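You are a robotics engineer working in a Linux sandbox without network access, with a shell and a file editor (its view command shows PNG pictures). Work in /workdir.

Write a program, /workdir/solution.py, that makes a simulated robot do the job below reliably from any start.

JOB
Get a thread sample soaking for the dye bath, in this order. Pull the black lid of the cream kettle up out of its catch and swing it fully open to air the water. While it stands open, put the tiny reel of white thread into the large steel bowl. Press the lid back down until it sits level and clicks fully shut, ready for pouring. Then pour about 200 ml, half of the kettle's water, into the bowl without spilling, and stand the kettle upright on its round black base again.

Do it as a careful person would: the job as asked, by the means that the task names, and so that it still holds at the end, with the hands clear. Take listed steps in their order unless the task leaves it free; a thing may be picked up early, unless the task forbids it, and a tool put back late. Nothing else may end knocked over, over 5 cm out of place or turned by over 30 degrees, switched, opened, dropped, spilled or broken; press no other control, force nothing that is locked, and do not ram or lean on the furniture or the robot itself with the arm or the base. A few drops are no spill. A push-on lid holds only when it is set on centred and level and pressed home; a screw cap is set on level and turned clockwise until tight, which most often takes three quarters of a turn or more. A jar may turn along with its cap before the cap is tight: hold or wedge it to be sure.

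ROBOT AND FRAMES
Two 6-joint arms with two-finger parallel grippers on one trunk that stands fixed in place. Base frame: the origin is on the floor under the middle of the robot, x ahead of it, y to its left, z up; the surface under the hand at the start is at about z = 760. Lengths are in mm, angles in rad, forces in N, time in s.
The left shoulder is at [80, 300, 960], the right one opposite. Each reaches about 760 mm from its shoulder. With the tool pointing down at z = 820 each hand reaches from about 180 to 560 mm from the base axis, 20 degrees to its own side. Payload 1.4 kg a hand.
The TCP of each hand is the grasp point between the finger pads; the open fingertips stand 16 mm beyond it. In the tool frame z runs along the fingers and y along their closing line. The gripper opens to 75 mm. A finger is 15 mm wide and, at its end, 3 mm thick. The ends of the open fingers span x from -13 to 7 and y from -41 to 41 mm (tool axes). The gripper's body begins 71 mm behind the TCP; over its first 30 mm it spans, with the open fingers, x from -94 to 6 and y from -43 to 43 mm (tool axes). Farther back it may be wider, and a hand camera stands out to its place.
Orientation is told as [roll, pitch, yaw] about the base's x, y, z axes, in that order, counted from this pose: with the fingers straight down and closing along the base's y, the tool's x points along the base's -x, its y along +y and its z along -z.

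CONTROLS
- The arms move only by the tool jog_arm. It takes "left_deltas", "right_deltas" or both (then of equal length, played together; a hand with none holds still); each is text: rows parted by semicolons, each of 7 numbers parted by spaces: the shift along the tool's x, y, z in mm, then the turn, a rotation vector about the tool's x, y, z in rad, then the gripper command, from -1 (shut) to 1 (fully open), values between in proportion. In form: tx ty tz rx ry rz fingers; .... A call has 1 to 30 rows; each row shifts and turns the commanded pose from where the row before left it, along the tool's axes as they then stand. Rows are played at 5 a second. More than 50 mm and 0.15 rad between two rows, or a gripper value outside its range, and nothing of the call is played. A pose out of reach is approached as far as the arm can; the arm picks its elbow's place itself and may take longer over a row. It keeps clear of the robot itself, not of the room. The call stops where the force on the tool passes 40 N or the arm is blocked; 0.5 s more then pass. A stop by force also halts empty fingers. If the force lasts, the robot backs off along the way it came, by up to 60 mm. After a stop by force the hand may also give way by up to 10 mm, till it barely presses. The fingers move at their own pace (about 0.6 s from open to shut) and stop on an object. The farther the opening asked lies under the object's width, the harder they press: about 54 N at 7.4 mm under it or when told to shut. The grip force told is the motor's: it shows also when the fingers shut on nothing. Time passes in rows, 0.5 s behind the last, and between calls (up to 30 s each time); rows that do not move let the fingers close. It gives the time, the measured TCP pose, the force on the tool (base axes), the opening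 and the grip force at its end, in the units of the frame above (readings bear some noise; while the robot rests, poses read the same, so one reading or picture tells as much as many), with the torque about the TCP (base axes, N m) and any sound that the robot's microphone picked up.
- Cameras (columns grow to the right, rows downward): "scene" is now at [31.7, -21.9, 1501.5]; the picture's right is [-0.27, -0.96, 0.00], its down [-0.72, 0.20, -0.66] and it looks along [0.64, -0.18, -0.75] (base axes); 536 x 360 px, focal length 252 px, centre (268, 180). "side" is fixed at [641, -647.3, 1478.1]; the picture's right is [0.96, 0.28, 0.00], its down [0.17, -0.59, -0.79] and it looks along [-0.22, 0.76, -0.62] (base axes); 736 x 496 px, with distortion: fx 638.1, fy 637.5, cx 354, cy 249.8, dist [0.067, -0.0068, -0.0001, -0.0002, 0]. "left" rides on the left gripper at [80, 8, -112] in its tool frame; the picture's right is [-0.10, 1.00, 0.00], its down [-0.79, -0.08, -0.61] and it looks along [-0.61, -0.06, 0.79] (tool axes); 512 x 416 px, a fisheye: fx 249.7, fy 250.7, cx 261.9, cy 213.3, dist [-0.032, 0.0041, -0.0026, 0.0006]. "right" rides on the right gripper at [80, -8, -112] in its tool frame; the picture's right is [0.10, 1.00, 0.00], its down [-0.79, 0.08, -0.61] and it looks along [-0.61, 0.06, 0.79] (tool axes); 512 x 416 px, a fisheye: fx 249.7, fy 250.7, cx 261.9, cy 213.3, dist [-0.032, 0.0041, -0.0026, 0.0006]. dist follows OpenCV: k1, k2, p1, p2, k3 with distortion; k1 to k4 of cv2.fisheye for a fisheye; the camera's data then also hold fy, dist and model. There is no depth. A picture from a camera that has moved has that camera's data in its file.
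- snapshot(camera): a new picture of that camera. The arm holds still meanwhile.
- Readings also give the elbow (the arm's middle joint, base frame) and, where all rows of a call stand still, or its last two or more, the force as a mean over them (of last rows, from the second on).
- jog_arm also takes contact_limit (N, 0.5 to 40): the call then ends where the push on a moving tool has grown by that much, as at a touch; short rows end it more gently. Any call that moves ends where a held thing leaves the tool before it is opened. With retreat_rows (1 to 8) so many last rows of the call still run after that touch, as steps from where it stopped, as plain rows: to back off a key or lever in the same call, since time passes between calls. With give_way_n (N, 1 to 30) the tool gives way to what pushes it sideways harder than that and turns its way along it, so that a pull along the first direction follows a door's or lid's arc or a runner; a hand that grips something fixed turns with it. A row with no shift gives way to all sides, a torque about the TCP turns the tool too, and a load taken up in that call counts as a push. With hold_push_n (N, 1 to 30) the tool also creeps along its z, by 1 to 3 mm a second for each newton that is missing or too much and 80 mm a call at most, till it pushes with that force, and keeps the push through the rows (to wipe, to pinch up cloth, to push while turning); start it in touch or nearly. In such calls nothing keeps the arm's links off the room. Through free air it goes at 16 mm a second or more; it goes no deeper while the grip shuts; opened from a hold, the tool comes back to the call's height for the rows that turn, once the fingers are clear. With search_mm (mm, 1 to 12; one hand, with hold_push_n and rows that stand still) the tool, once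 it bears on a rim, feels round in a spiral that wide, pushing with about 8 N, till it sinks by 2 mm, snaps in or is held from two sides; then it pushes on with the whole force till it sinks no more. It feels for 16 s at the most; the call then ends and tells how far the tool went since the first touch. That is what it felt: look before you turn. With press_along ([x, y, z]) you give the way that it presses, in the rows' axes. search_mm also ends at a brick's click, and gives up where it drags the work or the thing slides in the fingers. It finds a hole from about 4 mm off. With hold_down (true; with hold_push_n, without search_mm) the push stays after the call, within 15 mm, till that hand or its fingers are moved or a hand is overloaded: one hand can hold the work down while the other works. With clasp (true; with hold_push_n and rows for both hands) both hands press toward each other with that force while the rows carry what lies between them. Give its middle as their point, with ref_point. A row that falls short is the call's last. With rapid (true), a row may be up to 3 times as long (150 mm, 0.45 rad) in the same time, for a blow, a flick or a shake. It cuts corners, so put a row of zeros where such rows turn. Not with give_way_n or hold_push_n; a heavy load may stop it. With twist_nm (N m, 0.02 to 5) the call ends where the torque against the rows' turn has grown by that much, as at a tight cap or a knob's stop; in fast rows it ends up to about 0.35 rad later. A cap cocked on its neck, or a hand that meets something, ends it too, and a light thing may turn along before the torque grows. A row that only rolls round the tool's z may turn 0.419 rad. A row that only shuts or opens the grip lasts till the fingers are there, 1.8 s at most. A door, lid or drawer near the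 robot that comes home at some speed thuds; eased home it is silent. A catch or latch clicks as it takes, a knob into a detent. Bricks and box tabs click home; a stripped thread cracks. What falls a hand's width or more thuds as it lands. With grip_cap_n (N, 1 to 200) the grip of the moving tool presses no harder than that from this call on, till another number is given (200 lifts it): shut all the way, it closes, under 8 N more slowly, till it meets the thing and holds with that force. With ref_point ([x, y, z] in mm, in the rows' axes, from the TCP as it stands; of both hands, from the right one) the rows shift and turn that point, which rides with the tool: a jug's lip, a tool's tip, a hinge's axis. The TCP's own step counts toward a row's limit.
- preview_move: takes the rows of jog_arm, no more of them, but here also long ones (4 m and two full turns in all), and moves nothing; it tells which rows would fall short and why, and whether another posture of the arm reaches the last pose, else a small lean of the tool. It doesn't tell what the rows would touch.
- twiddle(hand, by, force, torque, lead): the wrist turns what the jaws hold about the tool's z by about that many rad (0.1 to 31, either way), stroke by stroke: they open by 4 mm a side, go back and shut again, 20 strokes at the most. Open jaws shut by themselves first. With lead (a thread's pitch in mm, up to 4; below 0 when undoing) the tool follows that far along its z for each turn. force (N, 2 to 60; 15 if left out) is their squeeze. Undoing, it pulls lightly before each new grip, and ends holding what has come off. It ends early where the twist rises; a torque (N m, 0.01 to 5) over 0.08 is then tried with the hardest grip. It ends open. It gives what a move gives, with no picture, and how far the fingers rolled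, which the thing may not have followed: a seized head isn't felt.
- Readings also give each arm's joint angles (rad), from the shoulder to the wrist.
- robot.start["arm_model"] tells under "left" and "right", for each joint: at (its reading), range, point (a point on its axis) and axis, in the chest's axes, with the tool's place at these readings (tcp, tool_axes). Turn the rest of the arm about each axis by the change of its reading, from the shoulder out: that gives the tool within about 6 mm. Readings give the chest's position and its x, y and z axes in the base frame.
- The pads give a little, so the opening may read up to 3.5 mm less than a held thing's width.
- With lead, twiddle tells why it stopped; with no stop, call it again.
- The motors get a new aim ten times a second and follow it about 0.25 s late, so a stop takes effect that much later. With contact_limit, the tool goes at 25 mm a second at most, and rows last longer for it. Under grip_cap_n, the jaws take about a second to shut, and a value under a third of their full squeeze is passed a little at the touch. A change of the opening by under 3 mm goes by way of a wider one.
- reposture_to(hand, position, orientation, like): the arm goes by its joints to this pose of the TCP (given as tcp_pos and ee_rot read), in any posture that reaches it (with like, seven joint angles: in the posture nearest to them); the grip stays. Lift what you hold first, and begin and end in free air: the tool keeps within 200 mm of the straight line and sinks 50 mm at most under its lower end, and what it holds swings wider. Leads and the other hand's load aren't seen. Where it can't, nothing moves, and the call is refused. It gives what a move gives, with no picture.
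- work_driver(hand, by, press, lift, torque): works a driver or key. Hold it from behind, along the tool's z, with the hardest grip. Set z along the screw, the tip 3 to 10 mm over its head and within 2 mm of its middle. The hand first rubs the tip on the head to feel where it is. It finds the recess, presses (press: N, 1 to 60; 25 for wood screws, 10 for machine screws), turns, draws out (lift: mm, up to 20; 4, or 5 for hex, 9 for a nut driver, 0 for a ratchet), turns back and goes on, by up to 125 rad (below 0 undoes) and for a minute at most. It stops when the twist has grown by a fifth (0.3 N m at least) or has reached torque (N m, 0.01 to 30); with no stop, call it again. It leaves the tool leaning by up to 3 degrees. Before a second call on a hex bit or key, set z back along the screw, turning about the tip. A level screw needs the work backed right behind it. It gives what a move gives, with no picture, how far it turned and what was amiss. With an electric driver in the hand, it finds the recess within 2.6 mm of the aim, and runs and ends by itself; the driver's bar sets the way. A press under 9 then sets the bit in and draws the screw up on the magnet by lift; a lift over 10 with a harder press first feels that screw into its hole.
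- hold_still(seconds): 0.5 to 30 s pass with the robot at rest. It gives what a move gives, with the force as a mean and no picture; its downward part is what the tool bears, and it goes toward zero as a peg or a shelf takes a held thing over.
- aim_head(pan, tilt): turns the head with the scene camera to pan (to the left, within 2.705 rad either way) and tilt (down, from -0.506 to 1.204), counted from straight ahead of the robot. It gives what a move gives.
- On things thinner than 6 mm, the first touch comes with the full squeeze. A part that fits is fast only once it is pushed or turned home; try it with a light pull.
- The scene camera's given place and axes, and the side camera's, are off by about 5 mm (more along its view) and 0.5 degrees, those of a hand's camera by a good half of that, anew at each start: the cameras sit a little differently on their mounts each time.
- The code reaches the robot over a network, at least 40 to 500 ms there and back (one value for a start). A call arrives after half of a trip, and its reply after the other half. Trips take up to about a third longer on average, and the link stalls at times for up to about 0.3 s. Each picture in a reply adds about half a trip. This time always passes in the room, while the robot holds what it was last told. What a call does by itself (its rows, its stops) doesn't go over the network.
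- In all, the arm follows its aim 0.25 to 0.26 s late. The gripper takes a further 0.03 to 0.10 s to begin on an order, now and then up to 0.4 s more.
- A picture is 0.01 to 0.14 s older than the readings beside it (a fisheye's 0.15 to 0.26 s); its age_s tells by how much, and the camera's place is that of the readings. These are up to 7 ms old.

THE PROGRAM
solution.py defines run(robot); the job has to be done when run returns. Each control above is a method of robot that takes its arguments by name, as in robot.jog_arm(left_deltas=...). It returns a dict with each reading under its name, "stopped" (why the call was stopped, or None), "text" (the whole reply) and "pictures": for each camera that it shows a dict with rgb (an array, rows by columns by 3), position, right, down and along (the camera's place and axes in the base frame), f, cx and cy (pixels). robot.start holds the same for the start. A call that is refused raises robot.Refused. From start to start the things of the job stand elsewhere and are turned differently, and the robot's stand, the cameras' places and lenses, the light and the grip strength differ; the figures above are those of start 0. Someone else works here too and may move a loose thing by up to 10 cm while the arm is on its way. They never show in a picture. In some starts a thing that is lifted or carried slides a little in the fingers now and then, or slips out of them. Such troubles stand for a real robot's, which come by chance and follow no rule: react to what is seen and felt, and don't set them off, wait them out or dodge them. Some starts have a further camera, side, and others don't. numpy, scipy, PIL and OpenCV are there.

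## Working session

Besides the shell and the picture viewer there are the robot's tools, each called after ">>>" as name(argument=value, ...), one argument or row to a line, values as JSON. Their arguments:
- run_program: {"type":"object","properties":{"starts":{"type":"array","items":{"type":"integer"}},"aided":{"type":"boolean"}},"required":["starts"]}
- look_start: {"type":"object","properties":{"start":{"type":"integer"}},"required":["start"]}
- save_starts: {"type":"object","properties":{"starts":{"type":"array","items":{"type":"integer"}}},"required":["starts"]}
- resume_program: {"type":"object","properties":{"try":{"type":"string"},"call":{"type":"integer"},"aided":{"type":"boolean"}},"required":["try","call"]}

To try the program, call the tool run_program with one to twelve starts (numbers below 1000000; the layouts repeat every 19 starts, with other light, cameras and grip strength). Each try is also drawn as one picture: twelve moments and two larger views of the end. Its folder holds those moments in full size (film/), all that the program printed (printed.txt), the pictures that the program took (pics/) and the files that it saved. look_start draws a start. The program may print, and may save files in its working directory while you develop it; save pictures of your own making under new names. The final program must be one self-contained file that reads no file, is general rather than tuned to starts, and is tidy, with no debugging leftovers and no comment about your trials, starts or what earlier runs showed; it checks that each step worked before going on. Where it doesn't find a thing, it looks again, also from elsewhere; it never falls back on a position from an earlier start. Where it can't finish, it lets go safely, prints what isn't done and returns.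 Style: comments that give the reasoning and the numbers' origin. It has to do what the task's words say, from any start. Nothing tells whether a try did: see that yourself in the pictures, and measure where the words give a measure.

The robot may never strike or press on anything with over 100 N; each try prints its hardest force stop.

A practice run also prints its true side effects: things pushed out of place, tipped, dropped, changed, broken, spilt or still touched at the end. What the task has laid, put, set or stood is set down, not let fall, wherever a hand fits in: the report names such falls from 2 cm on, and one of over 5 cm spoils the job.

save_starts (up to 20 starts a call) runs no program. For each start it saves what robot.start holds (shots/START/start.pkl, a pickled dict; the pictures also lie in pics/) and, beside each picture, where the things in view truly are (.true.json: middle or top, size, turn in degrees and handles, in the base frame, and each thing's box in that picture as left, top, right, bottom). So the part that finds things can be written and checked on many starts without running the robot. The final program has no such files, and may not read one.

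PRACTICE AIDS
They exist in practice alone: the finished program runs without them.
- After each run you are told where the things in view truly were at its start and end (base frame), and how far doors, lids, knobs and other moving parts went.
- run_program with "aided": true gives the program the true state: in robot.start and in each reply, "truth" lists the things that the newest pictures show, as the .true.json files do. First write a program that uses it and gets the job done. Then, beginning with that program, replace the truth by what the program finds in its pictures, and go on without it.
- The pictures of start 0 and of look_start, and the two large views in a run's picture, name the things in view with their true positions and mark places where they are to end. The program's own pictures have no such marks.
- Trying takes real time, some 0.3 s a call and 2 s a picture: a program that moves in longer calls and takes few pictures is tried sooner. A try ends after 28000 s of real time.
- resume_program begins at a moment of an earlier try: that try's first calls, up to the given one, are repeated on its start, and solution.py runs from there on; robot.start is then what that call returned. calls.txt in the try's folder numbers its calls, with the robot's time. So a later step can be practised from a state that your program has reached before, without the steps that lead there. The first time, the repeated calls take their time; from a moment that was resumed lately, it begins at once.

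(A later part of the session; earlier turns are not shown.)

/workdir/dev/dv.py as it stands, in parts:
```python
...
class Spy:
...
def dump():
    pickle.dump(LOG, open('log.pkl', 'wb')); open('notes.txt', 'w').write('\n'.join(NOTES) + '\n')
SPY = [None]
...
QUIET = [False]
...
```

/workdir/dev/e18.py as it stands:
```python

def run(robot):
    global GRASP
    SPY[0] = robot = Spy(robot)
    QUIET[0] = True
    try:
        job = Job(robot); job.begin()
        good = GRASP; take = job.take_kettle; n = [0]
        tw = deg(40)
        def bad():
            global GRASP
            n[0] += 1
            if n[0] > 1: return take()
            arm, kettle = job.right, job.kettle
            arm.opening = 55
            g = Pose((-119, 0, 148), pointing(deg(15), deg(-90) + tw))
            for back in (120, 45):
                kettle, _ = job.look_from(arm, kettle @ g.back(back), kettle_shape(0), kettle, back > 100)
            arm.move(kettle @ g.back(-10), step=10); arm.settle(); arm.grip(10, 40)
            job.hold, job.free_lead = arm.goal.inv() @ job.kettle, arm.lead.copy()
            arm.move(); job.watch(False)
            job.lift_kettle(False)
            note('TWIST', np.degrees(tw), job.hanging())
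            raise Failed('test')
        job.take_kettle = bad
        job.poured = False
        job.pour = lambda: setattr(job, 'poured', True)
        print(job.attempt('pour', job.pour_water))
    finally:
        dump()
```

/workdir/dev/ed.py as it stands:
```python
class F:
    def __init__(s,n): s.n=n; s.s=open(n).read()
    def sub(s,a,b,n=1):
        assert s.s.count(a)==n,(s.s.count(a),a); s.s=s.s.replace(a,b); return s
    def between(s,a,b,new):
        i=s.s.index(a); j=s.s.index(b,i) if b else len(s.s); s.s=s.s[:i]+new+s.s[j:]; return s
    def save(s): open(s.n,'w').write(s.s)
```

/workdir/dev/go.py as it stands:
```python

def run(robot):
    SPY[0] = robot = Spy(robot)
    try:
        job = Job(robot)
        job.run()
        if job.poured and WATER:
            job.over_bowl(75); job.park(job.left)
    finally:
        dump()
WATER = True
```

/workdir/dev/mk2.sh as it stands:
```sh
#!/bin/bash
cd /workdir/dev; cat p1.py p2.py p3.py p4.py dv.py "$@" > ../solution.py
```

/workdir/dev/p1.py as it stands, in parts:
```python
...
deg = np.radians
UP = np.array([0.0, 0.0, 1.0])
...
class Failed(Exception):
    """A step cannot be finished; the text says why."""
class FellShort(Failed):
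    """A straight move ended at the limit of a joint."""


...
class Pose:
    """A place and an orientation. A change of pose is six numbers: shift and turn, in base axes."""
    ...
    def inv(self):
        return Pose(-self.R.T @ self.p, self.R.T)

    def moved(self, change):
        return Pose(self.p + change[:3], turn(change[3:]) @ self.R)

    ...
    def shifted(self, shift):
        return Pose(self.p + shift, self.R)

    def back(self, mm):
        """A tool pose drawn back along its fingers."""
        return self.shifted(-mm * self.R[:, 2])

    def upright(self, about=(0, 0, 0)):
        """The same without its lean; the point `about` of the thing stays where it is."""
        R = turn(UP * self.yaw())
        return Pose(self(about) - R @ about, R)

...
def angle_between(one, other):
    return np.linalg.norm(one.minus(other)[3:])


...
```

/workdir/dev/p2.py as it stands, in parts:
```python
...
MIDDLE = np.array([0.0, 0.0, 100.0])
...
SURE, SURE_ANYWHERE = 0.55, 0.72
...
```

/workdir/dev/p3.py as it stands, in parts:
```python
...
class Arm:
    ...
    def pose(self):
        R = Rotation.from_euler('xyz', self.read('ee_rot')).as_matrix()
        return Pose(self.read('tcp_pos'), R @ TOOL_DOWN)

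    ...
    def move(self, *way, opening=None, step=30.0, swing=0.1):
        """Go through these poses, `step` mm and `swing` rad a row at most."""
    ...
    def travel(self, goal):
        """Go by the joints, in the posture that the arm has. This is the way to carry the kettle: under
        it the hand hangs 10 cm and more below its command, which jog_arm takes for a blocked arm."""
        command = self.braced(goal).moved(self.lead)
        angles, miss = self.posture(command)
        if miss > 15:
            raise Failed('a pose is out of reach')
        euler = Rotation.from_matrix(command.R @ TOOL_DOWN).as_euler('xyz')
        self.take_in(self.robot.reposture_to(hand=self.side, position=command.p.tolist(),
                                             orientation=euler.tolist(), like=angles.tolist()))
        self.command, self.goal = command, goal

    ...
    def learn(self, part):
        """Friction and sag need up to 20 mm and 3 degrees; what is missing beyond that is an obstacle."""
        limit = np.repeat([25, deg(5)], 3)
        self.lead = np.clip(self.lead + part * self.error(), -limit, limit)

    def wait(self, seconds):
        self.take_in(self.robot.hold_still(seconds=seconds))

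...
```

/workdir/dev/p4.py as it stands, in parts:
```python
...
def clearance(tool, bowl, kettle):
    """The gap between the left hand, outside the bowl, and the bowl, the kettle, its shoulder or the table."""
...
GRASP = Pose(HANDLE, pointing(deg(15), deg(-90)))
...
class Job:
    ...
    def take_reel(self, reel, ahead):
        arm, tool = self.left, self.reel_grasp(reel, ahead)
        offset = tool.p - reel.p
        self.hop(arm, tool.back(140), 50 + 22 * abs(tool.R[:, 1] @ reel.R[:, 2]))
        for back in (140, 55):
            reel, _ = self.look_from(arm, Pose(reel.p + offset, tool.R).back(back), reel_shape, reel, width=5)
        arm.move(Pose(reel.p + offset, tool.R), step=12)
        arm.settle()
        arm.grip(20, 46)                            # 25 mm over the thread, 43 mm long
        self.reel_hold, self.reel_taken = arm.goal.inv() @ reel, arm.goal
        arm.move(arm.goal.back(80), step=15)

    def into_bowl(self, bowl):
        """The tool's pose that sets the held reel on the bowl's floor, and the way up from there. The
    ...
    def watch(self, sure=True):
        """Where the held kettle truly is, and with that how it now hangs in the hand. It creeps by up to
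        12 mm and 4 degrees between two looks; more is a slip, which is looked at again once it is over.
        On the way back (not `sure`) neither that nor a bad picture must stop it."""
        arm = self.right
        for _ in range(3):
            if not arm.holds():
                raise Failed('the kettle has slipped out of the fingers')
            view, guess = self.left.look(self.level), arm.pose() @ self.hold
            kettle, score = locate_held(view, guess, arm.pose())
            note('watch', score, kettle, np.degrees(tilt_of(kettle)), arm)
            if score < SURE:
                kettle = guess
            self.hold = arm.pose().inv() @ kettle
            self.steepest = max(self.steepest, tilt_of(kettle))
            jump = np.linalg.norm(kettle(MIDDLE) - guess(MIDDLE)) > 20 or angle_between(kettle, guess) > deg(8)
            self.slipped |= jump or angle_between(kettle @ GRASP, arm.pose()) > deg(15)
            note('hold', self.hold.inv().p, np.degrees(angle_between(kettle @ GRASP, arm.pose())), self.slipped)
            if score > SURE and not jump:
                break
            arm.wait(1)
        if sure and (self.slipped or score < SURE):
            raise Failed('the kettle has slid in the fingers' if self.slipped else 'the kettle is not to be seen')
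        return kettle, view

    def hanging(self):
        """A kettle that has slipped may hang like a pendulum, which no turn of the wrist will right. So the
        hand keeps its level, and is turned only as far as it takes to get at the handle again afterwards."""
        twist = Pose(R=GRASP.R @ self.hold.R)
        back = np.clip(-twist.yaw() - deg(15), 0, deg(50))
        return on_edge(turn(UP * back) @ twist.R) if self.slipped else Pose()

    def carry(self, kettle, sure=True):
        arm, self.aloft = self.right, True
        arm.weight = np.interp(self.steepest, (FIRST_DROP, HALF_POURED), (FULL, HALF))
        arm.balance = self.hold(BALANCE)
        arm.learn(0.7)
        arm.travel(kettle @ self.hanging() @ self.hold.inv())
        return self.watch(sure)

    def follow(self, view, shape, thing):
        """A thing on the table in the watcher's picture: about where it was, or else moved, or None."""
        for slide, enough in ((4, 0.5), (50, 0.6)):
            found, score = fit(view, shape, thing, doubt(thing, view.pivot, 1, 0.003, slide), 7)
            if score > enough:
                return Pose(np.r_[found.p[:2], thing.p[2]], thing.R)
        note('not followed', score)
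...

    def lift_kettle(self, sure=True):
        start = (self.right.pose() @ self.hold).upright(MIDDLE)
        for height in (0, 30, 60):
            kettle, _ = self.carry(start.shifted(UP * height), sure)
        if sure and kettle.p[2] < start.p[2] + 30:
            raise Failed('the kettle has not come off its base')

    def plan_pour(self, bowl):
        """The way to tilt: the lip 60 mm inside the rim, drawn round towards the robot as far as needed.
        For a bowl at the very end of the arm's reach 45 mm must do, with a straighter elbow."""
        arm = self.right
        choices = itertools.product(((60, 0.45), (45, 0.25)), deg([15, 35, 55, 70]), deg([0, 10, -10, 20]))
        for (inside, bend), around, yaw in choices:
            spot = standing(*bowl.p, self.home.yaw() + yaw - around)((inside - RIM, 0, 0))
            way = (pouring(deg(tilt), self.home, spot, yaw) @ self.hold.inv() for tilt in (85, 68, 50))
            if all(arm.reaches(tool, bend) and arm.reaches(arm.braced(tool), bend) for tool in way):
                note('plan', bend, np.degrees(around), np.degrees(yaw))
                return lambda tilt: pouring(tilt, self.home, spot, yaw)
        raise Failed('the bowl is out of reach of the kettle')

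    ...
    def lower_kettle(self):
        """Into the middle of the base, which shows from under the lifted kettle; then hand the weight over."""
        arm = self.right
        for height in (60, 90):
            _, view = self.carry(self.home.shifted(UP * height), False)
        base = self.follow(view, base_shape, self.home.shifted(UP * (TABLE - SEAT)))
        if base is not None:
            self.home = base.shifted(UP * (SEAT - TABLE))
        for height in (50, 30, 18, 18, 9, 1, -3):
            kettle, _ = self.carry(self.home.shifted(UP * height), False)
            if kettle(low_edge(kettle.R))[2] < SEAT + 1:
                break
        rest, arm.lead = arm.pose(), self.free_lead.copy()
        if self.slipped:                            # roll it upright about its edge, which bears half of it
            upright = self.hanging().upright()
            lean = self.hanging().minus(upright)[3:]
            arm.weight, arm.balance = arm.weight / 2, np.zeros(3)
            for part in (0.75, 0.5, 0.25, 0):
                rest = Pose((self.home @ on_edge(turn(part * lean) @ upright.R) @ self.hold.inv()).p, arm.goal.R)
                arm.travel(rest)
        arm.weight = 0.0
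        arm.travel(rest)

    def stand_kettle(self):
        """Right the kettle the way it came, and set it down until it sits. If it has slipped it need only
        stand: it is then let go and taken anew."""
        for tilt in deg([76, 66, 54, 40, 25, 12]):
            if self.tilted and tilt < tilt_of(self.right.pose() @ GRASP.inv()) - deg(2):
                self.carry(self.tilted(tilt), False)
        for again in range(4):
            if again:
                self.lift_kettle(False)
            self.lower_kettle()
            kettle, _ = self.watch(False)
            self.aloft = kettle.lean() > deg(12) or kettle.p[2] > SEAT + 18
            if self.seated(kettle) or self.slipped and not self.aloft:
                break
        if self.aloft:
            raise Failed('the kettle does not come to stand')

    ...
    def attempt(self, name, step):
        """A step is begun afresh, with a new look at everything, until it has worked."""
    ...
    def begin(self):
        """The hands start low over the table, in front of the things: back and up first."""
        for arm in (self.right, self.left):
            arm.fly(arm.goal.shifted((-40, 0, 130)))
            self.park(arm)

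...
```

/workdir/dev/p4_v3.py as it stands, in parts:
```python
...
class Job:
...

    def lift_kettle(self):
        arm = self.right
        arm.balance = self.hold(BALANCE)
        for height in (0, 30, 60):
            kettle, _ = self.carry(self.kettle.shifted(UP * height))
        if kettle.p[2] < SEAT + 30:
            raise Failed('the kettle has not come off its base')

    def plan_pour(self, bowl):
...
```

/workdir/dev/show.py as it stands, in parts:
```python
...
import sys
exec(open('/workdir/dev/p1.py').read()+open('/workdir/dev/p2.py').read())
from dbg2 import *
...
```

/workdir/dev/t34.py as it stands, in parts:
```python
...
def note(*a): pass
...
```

```bash
cd /workdir/dev; cat > /tmp/e.py <<'E'
import sys; sys.path.insert(0,'/workdir/dev')
from ed import F
f=F('/workdir/dev/p4.py')
f.sub('''            if score > SURE and not jump:
                break
            arm.wait(1)
''','''            if score > SURE and not jump:
                break
            arm.wait(1)
            arm.goal = arm.pose()                   # a load that has shifted teaches nothing about the lead
''')
f.sub('''        arm.learn(0.7)
        arm.travel(kettle @ self.hanging() @ self.hold.inv())
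        return self.watch(sure)
''','''        arm.learn(0.7)
        try:
            arm.travel(kettle @ self.hanging() @ self.hold.inv())
        except (FellShort, self.robot.Refused):
            if sure:                                # on the way back the next pose may still be reached
                raise
            note('skipped')
            arm.goal = arm.pose()
        return self.watch(sure)
''')
f.between('    def lift_kettle','    def plan_pour','''    def lift_kettle(self):
        start = (self.right.pose() @ self.hold).upright(MIDDLE)
        for height in (0, 30, 60):
            kettle, _ = self.carry(start.shifted(UP * height))
        if kettle.p[2] < start.p[2] + 30:
            raise Failed('the kettle has not come off its base')

''')
f.sub('''                arm.travel(rest)
        arm.weight = 0.0
''','''                arm.travel(rest)
            self.hold = rest.inv() @ self.home @ Pose(R=upright.R)
        arm.weight = 0.0
''')
f.sub('''        for again in range(4):
            if again:
                self.lift_kettle(False)
''','''        for _ in range(3):
''')
f.sub("0, deg(50))","0, deg(60))")
f.save()
f=F('/workdir/dev/p3.py')
f.sub('''        if miss > 15:
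            raise Failed(''','''        if miss > 15:
            raise FellShort(''')
f.save()
f=F('/workdir/dev/p1.py')
f.sub('A straight move ended at the limit of a joint.','A move ends, or would end, at the limit of a joint.')
f.save()
f=F('/workdir/dev/e18.py')
f.sub("            job.lift_kettle(False)\n","            for h in (0, 30, 60): job.carry(job.home.shifted(UP * h), False)\n")
f.save()
E
python3 /tmp/e.py; ./mk2.sh e18.py
```

```text
(no output)
```

>>> run_program(
  starts=[1,17],
  aided=true,
)

```text
start 1: the program ran to its end; ended at 158 s after 122 calls; force stops 0; side effects: none; picture: runs/038_start1/film.png
truly, at the start (base frame, mm): kettle lid middle [611.0, -93.0, 975.0], turned to -0.0 degrees (shut 0.0, open 82.0); thread spool middle [449.0, 92.0, 781.0], turned 157.0 degrees; dye bowl middle [667.0, 194.0, 822.0], turned 6.0 degrees; kettle middle [610.0, -121.0, 874.0], turned -90.0 degrees; kettle switch middle [513.0, -145.0, 798.0], turned to 0.0 degrees (shut 0.0, open 14.0); kettle plug middle [590.0, -330.0, 781.0], turned -90.0 degrees; kettle base cord middle [619.0, -218.0, 769.0]; kettle base middle [610.0, -90.0, 771.0], turned -90.0 degrees; ball winder crank middle [710.0, -570.0, 823.0], turned to 0.0 degrees (shut 0.0, open 360.0); ball winder core middle [790.0, -130.0, 807.0], turned -90.0 degrees
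truly, at the end (base frame, mm): kettle lid middle [614.0, -96.0, 975.0], turned to -0.0 degrees (shut 0.0, open 82.0); thread spool middle [449.0, 92.0, 781.0], turned 157.0 degrees; dye bowl middle [667.0, 196.0, 822.0], turned 5.0 degrees; kettle middle [613.0, -124.0, 874.0], turned -90.0 degrees; kettle plug middle [590.0, -330.0, 781.0], turned -90.0 degrees; kettle switch middle [517.0, -148.0, 798.0], turned to 0.0 degrees (shut 0.0, open 14.0); ball winder crank middle [710.0, -570.0, 823.0], turned to 0.0 degrees (shut 0.0, open 360.0); kettle base cord middle [619.0, -217.0, 769.0]
truly, parts that move: kettle lid turns from 0 (shut) to 82 (open) degrees: -0 at the start, -0 to -0 on the way, -0 at the end; kettle switch turns from 0 (shut) to 14 (open) degrees: 0 at the start, 0 to 0 on the way, 0 at the end; ball winder crank turns from 0 (shut) to 360 (open) degrees: 0 at the start, 0 to 0 on the way, 0 at the end; ball winder chuck turns from 0 (shut) to 360 (open) degrees: 0 at the start, 0 to 0 on the way, 0 at the end
pour: test
True

start 17: the program ran to its end; ended at 152 s after 100 calls; force stops 0; side effects: none; picture: runs/038_start17/film.png
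truly, at the start (base frame, mm): kettle lid middle [511.0, -143.0, 975.0], turned to -0.0 degrees (shut 0.0, open 82.0); thread spool middle [352.0, 285.0, 781.0], turned -145.0 degrees; dye bowl middle [520.0, 107.0, 822.0], turned -84.0 degrees; kettle middle [510.0, -171.0, 874.0], turned -90.0 degrees; kettle switch middle [413.0, -195.0, 798.0], turned to 0.0 degrees (shut 0.0, open 14.0); kettle plug middle [490.0, -380.0, 781.0], turned -90.0 degrees; kettle base cord middle [519.0, -268.0, 769.0]; kettle base middle [510.0, -140.0, 771.0], turned -90.0 degrees; ball winder core middle [690.0, -180.0, 807.0], turned -90.0 degrees; ball winder core middle [750.0, -260.0, 807.0], turned -90.0 degrees; taut yarn hank middle [626.0, 600.0, 813.0], turned -90.0 degrees; ball winder crank middle [610.0, -620.0, 823.0], turned to 0.0 degrees (shut 0.0, open 360.0); empty spool middle [750.0, -40.0, 811.0], turned -90.0 degrees; ball winder chuck middle [760.0, -548.0, 811.0], turned to 0.0 degrees (shut 0.0, open 360.0)
truly, at the end (base frame, mm): kettle lid middle [516.0, -145.0, 975.0], turned to -0.0 degrees (shut 0.0, open 82.0); thread spool middle [352.0, 285.0, 781.0], turned -145.0 degrees; dye bowl middle [508.0, 140.0, 822.0], turned -80.0 degrees; kettle middle [516.0, -173.0, 874.0], turned -89.0 degrees; kettle plug middle [490.0, -380.0, 781.0], turned -90.0 degrees; kettle switch middle [420.0, -199.0, 798.0], turned to 0.0 degrees (shut 0.0, open 14.0); kettle base cord middle [519.0, -268.0, 769.0]; ball winder crank middle [610.0, -620.0, 823.0], turned to 0.0 degrees (shut 0.0, open 360.0); taut yarn hank middle [626.0, 600.0, 813.0], turned -90.0 degrees; kettle base middle [510.0, -140.0, 771.0], turned -90.0 degrees
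truly, parts that move: kettle lid turns from 0 (shut) to 82 (open) degrees: -0 at the start, -0 to -0 on the way, -0 at the end; kettle switch turns from 0 (shut) to 14 (open) degrees: 0 at the start, 0 to 0 on the way, 0 at the end; ball winder crank turns from 0 (shut) to 360 (open) degrees: 0 at the start, 0 to 0 on the way, 0 at the end; ball winder chuck turns from 0 (shut) to 360 (open) degrees: 0 at the start, 0 to 0 on the way, 0 at the end; spool winder run key slides from 0 (shut) to 2 (open) mm: -0 at the start, -0 to -0 on the way, -0 at the end; counter zero key slides from 0 (shut) to 2 (open) mm: -0 at the start, -0 to -0 on the way, -0 at the end
pour: test
True
```

```bash
cd /workdir/dev; grep -h TWIST ../runs/038*/notes.txt; sed -i 's/back = np.clip(-twist.yaw() - deg(15), 0, deg(60))/back = np.clip(-twist.yaw() - deg(25), 0, deg(55))/' p4.py; grep -n "back = np.clip" p4.py
cat > e20.py <<'E'

def run(robot):
    SPY[0] = robot = Spy(robot)
    QUIET[0] = True
    try:
        job = Job(robot); job.begin()
        take = job.take_reel; n = [0]
        seed = int(abs(robot.start['left_tcp_pos'][0] * 10))
        def bad(reel, ahead):
            take(reel, ahead); n[0] += 1
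            arm = job.left
            if n[0] == 1:
                arm.move(arm.goal.moved(np.r_[0, 0, 0, arm.goal.R[:, 1] * deg((25, -15, 20)[seed % 3])]))
                robot.jog_arm(left_deltas='0 0 0 0 0 0 0.2;0 0 0 0 0 0 0.2;0 0 0 0 0 0 0.2;0 0 0 0 0 0 -1;0 0 0 0 0 0 -1')
                note('DROPPED')
        job.take_reel = bad
        print(job.attempt('reel', job.put_reel))
    finally:
        dump()
E
./mk2.sh e20.py
```

```text
#33 t=45 TWIST 40.00 <[ 23.6 -19.4  62.3] [28.2 46.1 -2.8]>
#29 t=50 TWIST 40.00 <[ 20.5 -11.2  55.9] [  3.1  45.2 -24.4]>
341:        back = np.clip(-twist.yaw() - deg(25), 0, deg(55))
```

>>> run_program(
  starts=[0,7,15,10],
  aided=true,
)

```text
start 0: the program ran to its end; ended at 758 s after 246 calls; force stops 0; side effects: thread spool on the floor; picture: runs/039_start0/film.png
truly, at the start (base frame, mm): kettle lid middle [561.0, -143.0, 975.0], turned to -0.0 degrees (shut 0.0, open 82.0); thread spool middle [393.0, 220.0, 781.0], turned -48.0 degrees; dye bowl middle [580.0, 120.0, 822.0], turned -90.0 degrees; kettle middle [560.0, -171.0, 874.0], turned -90.0 degrees; kettle switch middle [463.0, -195.0, 798.0], turned to 0.0 degrees (shut 0.0, open 14.0); kettle plug middle [540.0, -380.0, 781.0], turned -90.0 degrees; kettle base cord middle [569.0, -268.0, 769.0]; kettle base middle [560.0, -140.0, 771.0], turned -90.0 degrees; ball winder core middle [740.0, -180.0, 807.0], turned -90.0 degrees; ball winder core middle [800.0, -260.0, 807.0], turned -90.0 degrees; ball winder crank middle [660.0, -620.0, 823.0], turned to 0.0 degrees (shut 0.0, open 360.0); taut yarn hank middle [676.0, 600.0, 813.0], turned -90.0 degrees
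truly, at the end (base frame, mm): kettle lid middle [561.0, -143.0, 975.0], turned to -0.0 degrees (shut 0.0, open 82.0); thread spool middle [-350.0, 400.0, 14.0], turned -104.0 degrees; dye bowl middle [580.0, 120.0, 822.0], turned -90.0 degrees; kettle middle [560.0, -171.0, 874.0], turned -90.0 degrees; kettle plug middle [540.0, -380.0, 781.0], turned -90.0 degrees; kettle switch middle [463.0, -195.0, 798.0], turned to 0.0 degrees (shut 0.0, open 14.0); kettle base cord middle [569.0, -268.0, 769.0]; ball winder crank middle [660.0, -620.0, 823.0], turned to 0.0 degrees (shut 0.0, open 360.0); taut yarn hank middle [676.0, 600.0, 813.0], turned -90.0 degrees
truly, parts that move: kettle lid turns from 0 (shut) to 82 (open) degrees: -0 at the start, -0 to -0 on the way, -0 at the end; kettle switch turns from 0 (shut) to 14 (open) degrees: 0 at the start, 0 to 0 on the way, 0 at the end; ball winder crank turns from 0 (shut) to 360 (open) degrees: 0 at the start, 0 to 0 on the way, 0 at the end
reel: the reel has not come down on the floor of the bowl
reel: the reel is not to be seen
reel: the reel is not to be seen
reel: the reel is not to be seen
reel: the reel is not to be seen
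reel: the reel is not to be seen
False

start 7: the program ran to its end; ended at 185 s after 103 calls; force stops 0; side effects: none; picture: runs/039_start7/film.png
truly, at the start (base frame, mm): kettle lid middle [611.0, -143.0, 975.0], turned to -0.0 degrees (shut 0.0, open 82.0); thread spool middle [454.0, 37.0, 781.0], turned -80.0 degrees; dye bowl middle [637.0, 129.0, 822.0], turned 172.0 degrees; kettle middle [610.0, -171.0, 874.0], turned -90.0 degrees; kettle switch middle [513.0, -195.0, 798.0], turned to 0.0 degrees (shut 0.0, open 14.0); kettle plug middle [590.0, -380.0, 781.0], turned -90.0 degrees; kettle base cord middle [619.0, -268.0, 769.0]; kettle base middle [610.0, -140.0, 771.0], turned -90.0 degrees; ball winder core middle [790.0, -180.0, 807.0], turned -90.0 degrees; ball winder crank middle [710.0, -620.0, 823.0], turned to 0.0 degrees (shut 0.0, open 360.0)
truly, at the end (base frame, mm): kettle lid middle [611.0, -143.0, 975.0], turned to -0.0 degrees (shut 0.0, open 82.0); thread spool middle [670.0, 110.0, 778.0], turned 116.0 degrees; dye bowl middle [637.0, 129.0, 822.0], turned 172.0 degrees; kettle middle [610.0, -171.0, 874.0], turned -90.0 degrees; kettle plug middle [590.0, -380.0, 781.0], turned -90.0 degrees; kettle switch middle [513.0, -195.0, 798.0], turned to 0.0 degrees (shut 0.0, open 14.0); kettle base cord middle [619.0, -268.0, 769.0]
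truly, parts that move: kettle lid turns from 0 (shut) to 82 (open) degrees: -0 at the start, -0 to -0 on the way, -0 at the end; kettle switch turns from 0 (shut) to 14 (open) degrees: 0 at the start, 0 to 0 on the way, 0 at the end; ball winder crank turns from 0 (shut) to 360 (open) degrees: 0 at the start, 0 to 0 on the way, 0 at the end
reel: the reel has not come down on the floor of the bowl
reel: the thing is not where it was
True

start 15: the program ran to its end; ended at 762 s after 250 calls; force stops 0; side effects: thread spool on the floor; picture: runs/039_start15/film.png
truly, at the start (base frame, mm): kettle lid middle [561.0, -93.0, 975.0], turned to -0.0 degrees (shut 0.0, open 82.0); thread spool middle [342.0, 359.0, 781.0], turned -43.0 degrees; dye bowl middle [561.0, 171.0, 822.0], turned -100.0 degrees; kettle middle [560.0, -121.0, 874.0], turned -90.0 degrees; kettle plug middle [540.0, -330.0, 781.0], turned -90.0 degrees; kettle switch middle [463.0, -145.0, 798.0], turned to 0.0 degrees (shut 0.0, open 14.0); kettle base cord middle [569.0, -218.0, 769.0]; kettle base middle [560.0, -90.0, 771.0], turned -90.0 degrees; ball winder crank middle [660.0, -570.0, 823.0], turned to 0.0 degrees (shut 0.0, open 360.0); ball winder core middle [740.0, -130.0, 807.0], turned -90.0 degrees; ball winder core middle [800.0, -210.0, 807.0], turned -90.0 degrees
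truly, at the end (base frame, mm): kettle lid middle [561.0, -93.0, 975.0], turned to -0.0 degrees (shut 0.0, open 82.0); thread spool middle [912.0, 485.0, 14.0], turned -51.0 degrees; dye bowl middle [561.0, 171.0, 822.0], turned -100.0 degrees; kettle middle [560.0, -121.0, 874.0], turned -90.0 degrees; kettle plug middle [540.0, -330.0, 781.0], turned -90.0 degrees; ball winder crank middle [660.0, -570.0, 823.0], turned to 0.0 degrees (shut 0.0, open 360.0); kettle switch middle [463.0, -145.0, 798.0], turned to 0.0 degrees (shut 0.0, open 14.0); kettle base cord middle [569.0, -218.0, 769.0]
truly, parts that move: kettle lid turns from 0 (shut) to 82 (open) degrees: -0 at the start, -0 to -0 on the way, -0 at the end; kettle switch turns from 0 (shut) to 14 (open) degrees: 0 at the start, 0 to 0 on the way, 0 at the end; ball winder crank turns from 0 (shut) to 360 (open) degrees: 0 at the start, 0 to 0 on the way, 0 at the end
reel: the reel has not come down on the floor of the bowl
reel: the reel is not to be seen
reel: the reel is not to be seen
reel: the reel is not to be seen
reel: the reel is not to be seen
reel: the reel is not to be seen
False

start 10: the program ran to its end; ended at 129 s after 73 calls; force stops 0; side effects: none; picture: runs/039_start10/film.png
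truly, at the start (base frame, mm): kettle lid middle [561.0, -143.0, 975.0], turned to -0.0 degrees (shut 0.0, open 82.0); thread spool middle [387.0, 154.0, 781.0], turned -9.0 degrees; dye bowl middle [571.0, 110.0, 822.0], turned -96.0 degrees; kettle middle [560.0, -171.0, 874.0], turned -90.0 degrees; kettle switch middle [463.0, -195.0, 798.0], turned to 0.0 degrees (shut 0.0, open 14.0); kettle plug middle [540.0, -380.0, 781.0], turned -90.0 degrees; kettle base cord middle [569.0, -268.0, 769.0]; kettle base middle [560.0, -140.0, 771.0], turned -90.0 degrees; ball winder core middle [740.0, -180.0, 807.0], turned -90.0 degrees; ball winder core middle [800.0, -260.0, 807.0], turned -90.0 degrees; ball winder crank middle [660.0, -620.0, 823.0], turned to 0.0 degrees (shut 0.0, open 360.0); taut yarn hank middle [676.0, 600.0, 813.0], turned -90.0 degrees
truly, at the end (base frame, mm): kettle lid middle [561.0, -143.0, 975.0], turned to -0.0 degrees (shut 0.0, open 82.0); thread spool middle [607.0, 112.0, 778.0], turned 133.0 degrees; dye bowl middle [571.0, 110.0, 822.0], turned -96.0 degrees; kettle middle [560.0, -171.0, 874.0], turned -90.0 degrees; kettle plug middle [540.0, -380.0, 781.0], turned -90.0 degrees; kettle switch middle [463.0, -195.0, 798.0], turned to 0.0 degrees (shut 0.0, open 14.0); kettle base cord middle [569.0, -268.0, 769.0]; ball winder crank middle [660.0, -620.0, 823.0], turned to 0.0 degrees (shut 0.0, open 360.0); taut yarn hank middle [676.0, 600.0, 813.0], turned -90.0 degrees
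truly, parts that move: kettle lid turns from 0 (shut) to 82 (open) degrees: -0 at the start, -0 to -0 on the way, -0 at the end; kettle switch turns from 0 (shut) to 14 (open) degrees: 0 at the start, 0 to 0 on the way, 0 at the end; ball winder crank turns from 0 (shut) to 360 (open) degrees: 0 at the start, 0 to 0 on the way, 0 at the end
reel: the reel has not come down on the floor of the bowl
True
```

```bash
cd /workdir/dev; cat > /tmp/e.py <<'E'
import sys; sys.path.insert(0,'/workdir/dev')
from ed import F
f=F('/workdir/dev/p4.py')
f.sub('''        arm.move(arm.goal.back(80), step=15)

    def into_bowl''','''        room = min(clearance(arm.goal.shifted(UP * mm), self.bowl, self.kettle) for mm in (30, 60, 90, 120))
        arm.move(arm.goal.shifted(UP * 80) if room > 25 else arm.goal.back(80), step=10)    # the bowl's rim overhangs

    def into_bowl''')
f.sub("            note('hold', self.hold.inv().p, np.degrees(angle_between(kettle @ GRASP, arm.pose())), self.slipped)\n","            note('hold', self.hold.inv().p, np.degrees(angle_between(kettle @ GRASP, arm.pose())), self.slipped)\n")
f.save()
E
python3 /tmp/e.py; sed -i 's/^WATER = True/WATER = False/' go.py; ./mk2.sh go.py
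```

```text
(no output)
```

>>> run_program(
  starts=[5101,6202,7303,8404,9505,10606,11707,12808],
  aided=true,
)

```text
start 5101: the program ran to its end; ended at 285 s after 196 calls; force stops 0; side effects: none; picture: runs/040_start5101/film.png
truly, at the start (base frame, mm): kettle lid middle [561.0, -143.0, 975.0], turned to -0.0 degrees (shut 0.0, open 82.0); thread spool middle [412.0, 257.0, 781.0], turned 84.0 degrees; dye bowl middle [580.0, 120.0, 822.0], turned -90.0 degrees; kettle middle [560.0, -171.0, 874.0], turned -90.0 degrees; kettle switch middle [463.0, -195.0, 798.0], turned to 0.0 degrees (shut 0.0, open 14.0); kettle plug middle [540.0, -380.0, 781.0], turned -90.0 degrees; kettle base cord middle [569.0, -268.0, 769.0]; kettle base middle [560.0, -140.0, 771.0], turned -90.0 degrees; ball winder core middle [740.0, -180.0, 807.0], turned -90.0 degrees; ball winder core middle [800.0, -260.0, 807.0], turned -90.0 degrees; ball winder crank middle [660.0, -620.0, 823.0], turned to 0.0 degrees (shut 0.0, open 360.0); taut yarn hank middle [676.0, 600.0, 813.0], turned -90.0 degrees
truly, at the end (base frame, mm): kettle lid middle [559.0, -144.0, 975.0], turned to -0.0 degrees (shut 0.0, open 82.0); thread spool middle [599.0, 136.0, 778.0], turned -45.0 degrees; dye bowl middle [580.0, 120.0, 822.0], turned -90.0 degrees; kettle middle [558.0, -172.0, 874.0], turned -90.0 degrees; kettle plug middle [540.0, -380.0, 781.0], turned -90.0 degrees; kettle switch middle [462.0, -196.0, 798.0], turned to 0.0 degrees (shut 0.0, open 14.0); kettle base cord middle [569.0, -268.0, 769.0]; ball winder crank middle [660.0, -620.0, 823.0], turned to 0.0 degrees (shut 0.0, open 360.0); taut yarn hank middle [676.0, 600.0, 813.0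], turned -90.0 degrees
truly, parts that move: kettle lid turns from 0 (shut) to 82 (open) degrees: -0 at the start, -0 to 82 on the way, -0 at the end; kettle switch turns from 0 (shut) to 14 (open) degrees: 0 at the start, 0 to 0 on the way, 0 at the end; ball winder crank turns from 0 (shut) to 360 (open) degrees: 0 at the start, 0 to 0 on the way, 0 at the end; ball winder chuck turns from 0 (shut) to 360 (open) degrees: 0 at the start, 0 to 0 on the way, 0 at the end; spool winder run key slides from 0 (shut) to 2 (open) mm: -0 at the start, -0 to -0 on the way, -0 at the end
put the reel into the bowl: the thing is not where it was
done

start 6202: the program ran to its end; ended at 251 s after 176 calls; force stops 0; side effects: none; picture: runs/040_start6202/film.png
truly, at the start (base frame, mm): kettle lid middle [611.0, -143.0, 975.0], turned to -0.0 degrees (shut 0.0, open 82.0); thread spool middle [418.0, 323.0, 781.0], turned -120.0 degrees; dye bowl middle [630.0, 120.0, 822.0], turned -90.0 degrees; kettle middle [610.0, -171.0, 874.0], turned -90.0 degrees; kettle switch middle [513.0, -195.0, 798.0], turned to 0.0 degrees (shut 0.0, open 14.0); kettle plug middle [590.0, -380.0, 781.0], turned -90.0 degrees; kettle base cord middle [619.0, -268.0, 769.0]; kettle base middle [610.0, -140.0, 771.0], turned -90.0 degrees; ball winder core middle [790.0, -180.0, 807.0], turned -90.0 degrees; taut yarn hank middle [726.0, 600.0, 813.0], turned -90.0 degrees; ball winder crank middle [710.0, -620.0, 823.0], turned to 0.0 degrees (shut 0.0, open 360.0)
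truly, at the end (base frame, mm): kettle lid middle [614.0, -146.0, 975.0], turned to -0.0 degrees (shut 0.0, open 82.0); thread spool middle [666.0, 119.0, 778.0], turned 140.0 degrees; dye bowl middle [630.0, 120.0, 822.0], turned -90.0 degrees; kettle middle [612.0, -174.0, 874.0], turned -93.0 degrees; kettle plug middle [590.0, -380.0, 781.0], turned -90.0 degrees; kettle switch middle [515.0, -193.0, 798.0], turned to 0.0 degrees (shut 0.0, open 14.0); kettle base cord middle [619.0, -268.0, 769.0]
truly, parts that move: kettle lid turns from 0 (shut) to 82 (open) degrees: -0 at the start, -0 to 82 on the way, -0 at the end; kettle switch turns from 0 (shut) to 14 (open) degrees: 0 at the start, 0 to 0 on the way, 0 at the end; ball winder crank turns from 0 (shut) to 360 (open) degrees: 0 at the start, 0 to 0 on the way, 0 at the end; ball winder chuck turns from 0 (shut) to 360 (open) degrees: 0 at the start, 0 to 0 on the way, 0 at the end; spool winder run key slides from 0 (shut) to 2 (open) mm: -0 at the start, -0 to -0 on the way, -0 at the end
done

start 7303: the program ran to its end; ended at 245 s after 177 calls; force stops 0; side effects: none; picture: runs/040_start7303/film.png
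truly, at the start (base frame, mm): kettle lid middle [611.0, -143.0, 975.0], turned to -0.0 degrees (shut 0.0, open 82.0); thread spool middle [454.0, 37.0, 781.0], turned -80.0 degrees; dye bowl middle [637.0, 129.0, 822.0], turned 172.0 degrees; kettle middle [610.0, -171.0, 874.0], turned -90.0 degrees; kettle switch middle [513.0, -195.0, 798.0], turned to 0.0 degrees (shut 0.0, open 14.0); kettle plug middle [590.0, -380.0, 781.0], turned -90.0 degrees; kettle base cord middle [619.0, -268.0, 769.0]; kettle base middle [610.0, -140.0, 771.0], turned -90.0 degrees; ball winder core middle [790.0, -180.0, 807.0], turned -90.0 degrees
truly, at the end (base frame, mm): kettle lid middle [614.0, -144.0, 975.0], turned to -0.0 degrees (shut 0.0, open 82.0); thread spool middle [668.0, 125.0, 778.0], turned 139.0 degrees; dye bowl middle [637.0, 129.0, 822.0], turned 172.0 degrees; kettle middle [614.0, -172.0, 874.0], turned -89.0 degrees; kettle plug middle [590.0, -380.0, 781.0], turned -90.0 degrees; kettle switch middle [518.0, -198.0, 798.0], turned to 0.0 degrees (shut 0.0, open 14.0); kettle base cord middle [619.0, -268.0, 769.0]
truly, parts that move: kettle lid turns from 0 (shut) to 82 (open) degrees: -0 at the start, -0 to 82 on the way, -0 at the end; kettle switch turns from 0 (shut) to 14 (open) degrees: 0 at the start, 0 to 0 on the way, 0 at the end; ball winder crank turns from 0 (shut) to 360 (open) degrees: 0 at the start, 0 to 0 on the way, 0 at the end; ball winder chuck turns from 0 (shut) to 360 (open) degrees: 0 at the start, 0 to 0 on the way, 0 at the end
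done

start 8404: the program ran to its end; ended at 226 s after 127 calls; force stops 0; side effects: none; picture: runs/040_start8404/film.png
truly, at the start (base frame, mm): kettle lid middle [561.0, -193.0, 975.0], turned to -0.0 degrees (shut 0.0, open 82.0); thread spool middle [413.0, 156.0, 781.0], turned 133.0 degrees; dye bowl middle [603.0, 82.0, 822.0], turned 83.0 degrees; kettle middle [560.0, -221.0, 874.0], turned -90.0 degrees; kettle switch middle [463.0, -245.0, 798.0], turned to 0.0 degrees (shut 0.0, open 14.0); kettle base cord middle [569.0, -318.0, 769.0]; kettle plug middle [540.0, -430.0, 781.0], turned -90.0 degrees; kettle base middle [560.0, -190.0, 771.0], turned -90.0 degrees; ball winder core middle [740.0, -230.0, 807.0], turned -90.0 degrees; taut yarn hank middle [676.0, 550.0, 813.0], turned -90.0 degrees; ball winder core middle [800.0, -310.0, 807.0], turned -90.0 degrees
truly, at the end (base frame, mm): kettle lid middle [563.0, -194.0, 975.0], turned to -0.0 degrees (shut 0.0, open 82.0); thread spool middle [637.0, 93.0, 778.0], turned -44.0 degrees; dye bowl middle [603.0, 82.0, 822.0], turned 83.0 degrees; kettle middle [570.0, -221.0, 874.0], turned -75.0 degrees; kettle plug middle [540.0, -430.0, 781.0], turned -90.0 degrees; kettle switch middle [483.0, -269.0, 798.0], turned to 0.0 degrees (shut 0.0, open 14.0); kettle base cord middle [569.0, -318.0, 769.0]; taut yarn hank middle [676.0, 550.0, 813.0], turned -90.0 degrees; kettle base middle [560.0, -190.0, 771.0], turned -90.0 degrees; ball winder crank middle [660.0, -670.0, 823.0], turned to 0.0 degrees (shut 0.0, open 360.0)
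truly, parts that move: kettle lid turns from 0 (shut) to 82 (open) degrees: -0 at the start, -0 to 82 on the way, -0 at the end; kettle switch turns from 0 (shut) to 14 (open) degrees: 0 at the start, 0 to 0 on the way, 0 at the end; ball winder crank turns from 0 (shut) to 360 (open) degrees: 0 at the start, 0 to 0 on the way, 0 at the end; ball winder chuck turns from 0 (shut) to 360 (open) degrees: 0 at the start, 0 to 0 on the way, 0 at the end; spool winder run key slides from 0 (shut) to 2 (open) mm: -0 at the start, -0 to -0 on the way, -0 at the end
pour and stand the kettle back: the kettle and the bowl do not stand level
pour and stand the kettle back: the thing is not where it was
pour and stand the kettle back: the kettle and the bowl do not stand level
pour and stand the kettle back: a pose is out of reach
pour and stand the kettle back: a pose is out of reach
pour and stand the kettle back: a pose is out of reach
not done: pour and stand the kettle back

start 9505: the program ran to its end; ended at 231 s after 173 calls; force stops 0; side effects: none; picture: runs/040_start9505/film.png
truly, at the start (base frame, mm): kettle lid middle [511.0, -93.0, 975.0], turned to -0.0 degrees (shut 0.0, open 82.0); thread spool middle [373.0, 356.0, 781.0], turned 101.0 degrees; dye bowl middle [514.0, 181.0, 822.0], turned 178.0 degrees; kettle middle [510.0, -121.0, 874.0], turned -90.0 degrees; kettle plug middle [490.0, -330.0, 781.0], turned -90.0 degrees; kettle switch middle [413.0, -145.0, 798.0], turned to 0.0 degrees (shut 0.0, open 14.0); kettle base cord middle [519.0, -218.0, 769.0]; kettle base middle [510.0, -90.0, 771.0], turned -90.0 degrees; ball winder crank middle [610.0, -570.0, 823.0], turned to 0.0 degrees (shut 0.0, open 360.0);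 ball winder core middle [690.0, -130.0, 807.0], turned -90.0 degrees; ball winder core middle [750.0, -210.0, 807.0], turned -90.0 degrees; ball winder chuck middle [760.0, -498.0, 811.0], turned to 0.0 degrees (shut 0.0, open 360.0)
truly, at the end (base frame, mm): kettle lid middle [510.0, -94.0, 975.0], turned to -0.0 degrees (shut 0.0, open 82.0); thread spool middle [540.0, 185.0, 778.0], turned -32.0 degrees; dye bowl middle [514.0, 181.0, 822.0], turned 178.0 degrees; kettle middle [510.0, -122.0, 874.0], turned -89.0 degrees; kettle plug middle [490.0, -330.0, 781.0], turned -90.0 degrees; ball winder crank middle [610.0, -570.0, 823.0], turned to 0.0 degrees (shut 0.0, open 360.0); kettle switch middle [414.0, -148.0, 798.0], turned to 0.0 degrees (shut 0.0, open 14.0); kettle base cord middle [519.0, -218.0, 769.0]; taut yarn hank middle [626.0, 650.0, 813.0], turned -90.0 degrees
truly, parts that move: kettle lid turns from 0 (shut) to 82 (open) degrees: -0 at the start, -0 to 82 on the way, -0 at the end; kettle switch turns from 0 (shut) to 14 (open) degrees: 0 at the start, 0 to 0 on the way, 0 at the end; ball winder crank turns from 0 (shut) to 360 (open) degrees: 0 at the start, 0 to 0 on the way, 0 at the end; ball winder chuck turns from 0 (shut) to 360 (open) degrees: 0 at the start, 0 to 0 on the way, 0 at the end
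done

start 10606: the program ran to its end; ended at 234 s after 179 calls; force stops 0; side effects: none; picture: runs/040_start10606/film.png
truly, at the start (base frame, mm): kettle lid middle [561.0, -93.0, 975.0], turned to -0.0 degrees (shut 0.0, open 82.0); thread spool middle [416.0, 174.0, 781.0], turned 157.0 degrees; dye bowl middle [593.0, 196.0, 822.0], turned 94.0 degrees; kettle middle [560.0, -121.0, 874.0], turned -90.0 degrees; kettle plug middle [540.0, -330.0, 781.0], turned -90.0 degrees; kettle switch middle [463.0, -145.0, 798.0], turned to 0.0 degrees (shut 0.0, open 14.0); kettle base cord middle [569.0, -218.0, 769.0]; kettle base middle [560.0, -90.0, 771.0], turned -90.0 degrees; ball winder crank middle [660.0, -570.0, 823.0], turned to 0.0 degrees (shut 0.0, open 360.0); ball winder core middle [740.0, -130.0, 807.0], turned -90.0 degrees; ball winder core middle [800.0, -210.0, 807.0], turned -90.0 degrees
truly, at the end (base frame, mm): kettle lid middle [564.0, -97.0, 975.0], turned to -0.0 degrees (shut 0.0, open 82.0); thread spool middle [632.0, 197.0, 778.0], turned -31.0 degrees; dye bowl middle [593.0, 197.0, 822.0], turned 92.0 degrees; kettle middle [563.0, -125.0, 874.0], turned -90.0 degrees; kettle plug middle [540.0, -330.0, 781.0], turned -90.0 degrees; ball winder crank middle [660.0, -570.0, 823.0], turned to 0.0 degrees (shut 0.0, open 360.0); kettle switch middle [466.0, -148.0, 798.0], turned to 0.0 degrees (shut 0.0, open 14.0); kettle base cord middle [569.0, -218.0, 769.0]
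truly, parts that move: kettle lid turns from 0 (shut) to 82 (open) degrees: -0 at the start, -0 to 82 on the way, -0 at the end; kettle switch turns from 0 (shut) to 14 (open) degrees: 0 at the start, 0 to 0 on the way, 0 at the end; ball winder crank turns from 0 (shut) to 360 (open) degrees: 0 at the start, 0 to 0 on the way, 0 at the end; ball winder chuck turns from 0 (shut) to 360 (open) degrees: 0 at the start, 0 to 0 on the way, 0 at the end
done

start 11707: the program ran to its end; ended at 313 s after 236 calls; force stops 0; side effects: none; picture: runs/040_start11707/film.png
truly, at the start (base frame, mm): kettle lid middle [611.0, -143.0, 975.0], turned to -0.0 degrees (shut 0.0, open 82.0); thread spool middle [394.0, 193.0, 781.0], turned 99.0 degrees; dye bowl middle [654.0, 111.0, 822.0], turned -171.0 degrees; kettle middle [610.0, -171.0, 874.0], turned -90.0 degrees; kettle switch middle [513.0, -195.0, 798.0], turned to 0.0 degrees (shut 0.0, open 14.0); kettle plug middle [590.0, -380.0, 781.0], turned -90.0 degrees; kettle base cord middle [619.0, -268.0, 769.0]; kettle base middle [610.0, -140.0, 771.0], turned -90.0 degrees; ball winder core middle [790.0, -180.0, 807.0], turned -90.0 degrees
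truly, at the end (base frame, mm): kettle lid middle [609.0, -144.0, 975.0], turned to -0.0 degrees (shut 0.0, open 82.0); thread spool middle [686.0, 120.0, 778.0], turned -62.0 degrees; dye bowl middle [654.0, 111.0, 822.0], turned -171.0 degrees; kettle middle [610.0, -172.0, 874.0], turned -87.0 degrees; kettle plug middle [590.0, -380.0, 781.0], turned -90.0 degrees; kettle switch middle [515.0, -202.0, 798.0], turned to 0.0 degrees (shut 0.0, open 14.0); kettle base cord middle [619.0, -267.0, 769.0]
truly, parts that move: kettle lid turns from 0 (shut) to 82 (open) degrees: -0 at the start, -0 to 82 on the way, -0 at the end; kettle switch turns from 0 (shut) to 14 (open) degrees: 0 at the start, 0 to 0 on the way, 0 at the end; ball winder crank turns from 0 (shut) to 360 (open) degrees: 0 at the start, 0 to 0 on the way, 0 at the end; ball winder chuck turns from 0 (shut) to 360 (open) degrees: 0 at the start, 0 to 0 on the way, 0 at the end
pour and stand the kettle back: the kettle has slid in the fingers
done

start 12808: the program ran to its end; ended at 241 s after 105 calls; force stops 0; side effects: none; picture: runs/040_start12808/film.png
truly, at the start (base frame, mm): kettle lid middle [611.0, -143.0, 975.0], turned to -0.0 degrees (shut 0.0, open 82.0); thread spool middle [461.0, 237.0, 781.0], turned -60.0 degrees; dye bowl middle [645.0, 112.0, 822.0], turned -10.0 degrees; kettle middle [610.0, -171.0, 874.0], turned -90.0 degrees; kettle switch middle [513.0, -195.0, 798.0], turned to 0.0 degrees (shut 0.0, open 14.0); kettle plug middle [590.0, -380.0, 781.0], turned -90.0 degrees; kettle base cord middle [619.0, -268.0, 769.0]; kettle base middle [610.0, -140.0, 771.0], turned -90.0 degrees; ball winder core middle [790.0, -180.0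, 807.0], turned -90.0 degrees
truly, at the end (base frame, mm): kettle lid middle [610.0, -194.0, 1032.0], turned to 82.0 degrees (shut 0.0, open 82.0); thread spool middle [521.0, 192.0, 781.0], turned -65.0 degrees; dye bowl middle [686.0, 86.0, 822.0], turned -25.0 degrees; kettle middle [610.0, -172.0, 874.0], turned -91.0 degrees; kettle plug middle [590.0, -380.0, 781.0], turned -90.0 degrees; kettle switch middle [513.0, -195.0, 798.0], turned to 0.0 degrees (shut 0.0, open 14.0); kettle base cord middle [619.0, -268.0, 769.0]
truly, parts that move: kettle lid turns from 0 (shut) to 82 (open) degrees: -0 at the start, -0 to 82 on the way, 82 at the end; kettle switch turns from 0 (shut) to 14 (open) degrees: 0 at the start, 0 to 0 on the way, 0 at the end
put the reel into the bowl: the thing is not where it was
put the reel into the bowl: the thing is not where it was
put the reel into the bowl: the bowl is out of reach
put the reel into the bowl: the bowl is out of reach
put the reel into the bowl: the bowl is out of reach
put the reel into the bowl: the bowl is out of reach
not done: put the reel into the bowl, shut the lid, pour and stand the kettle back
```

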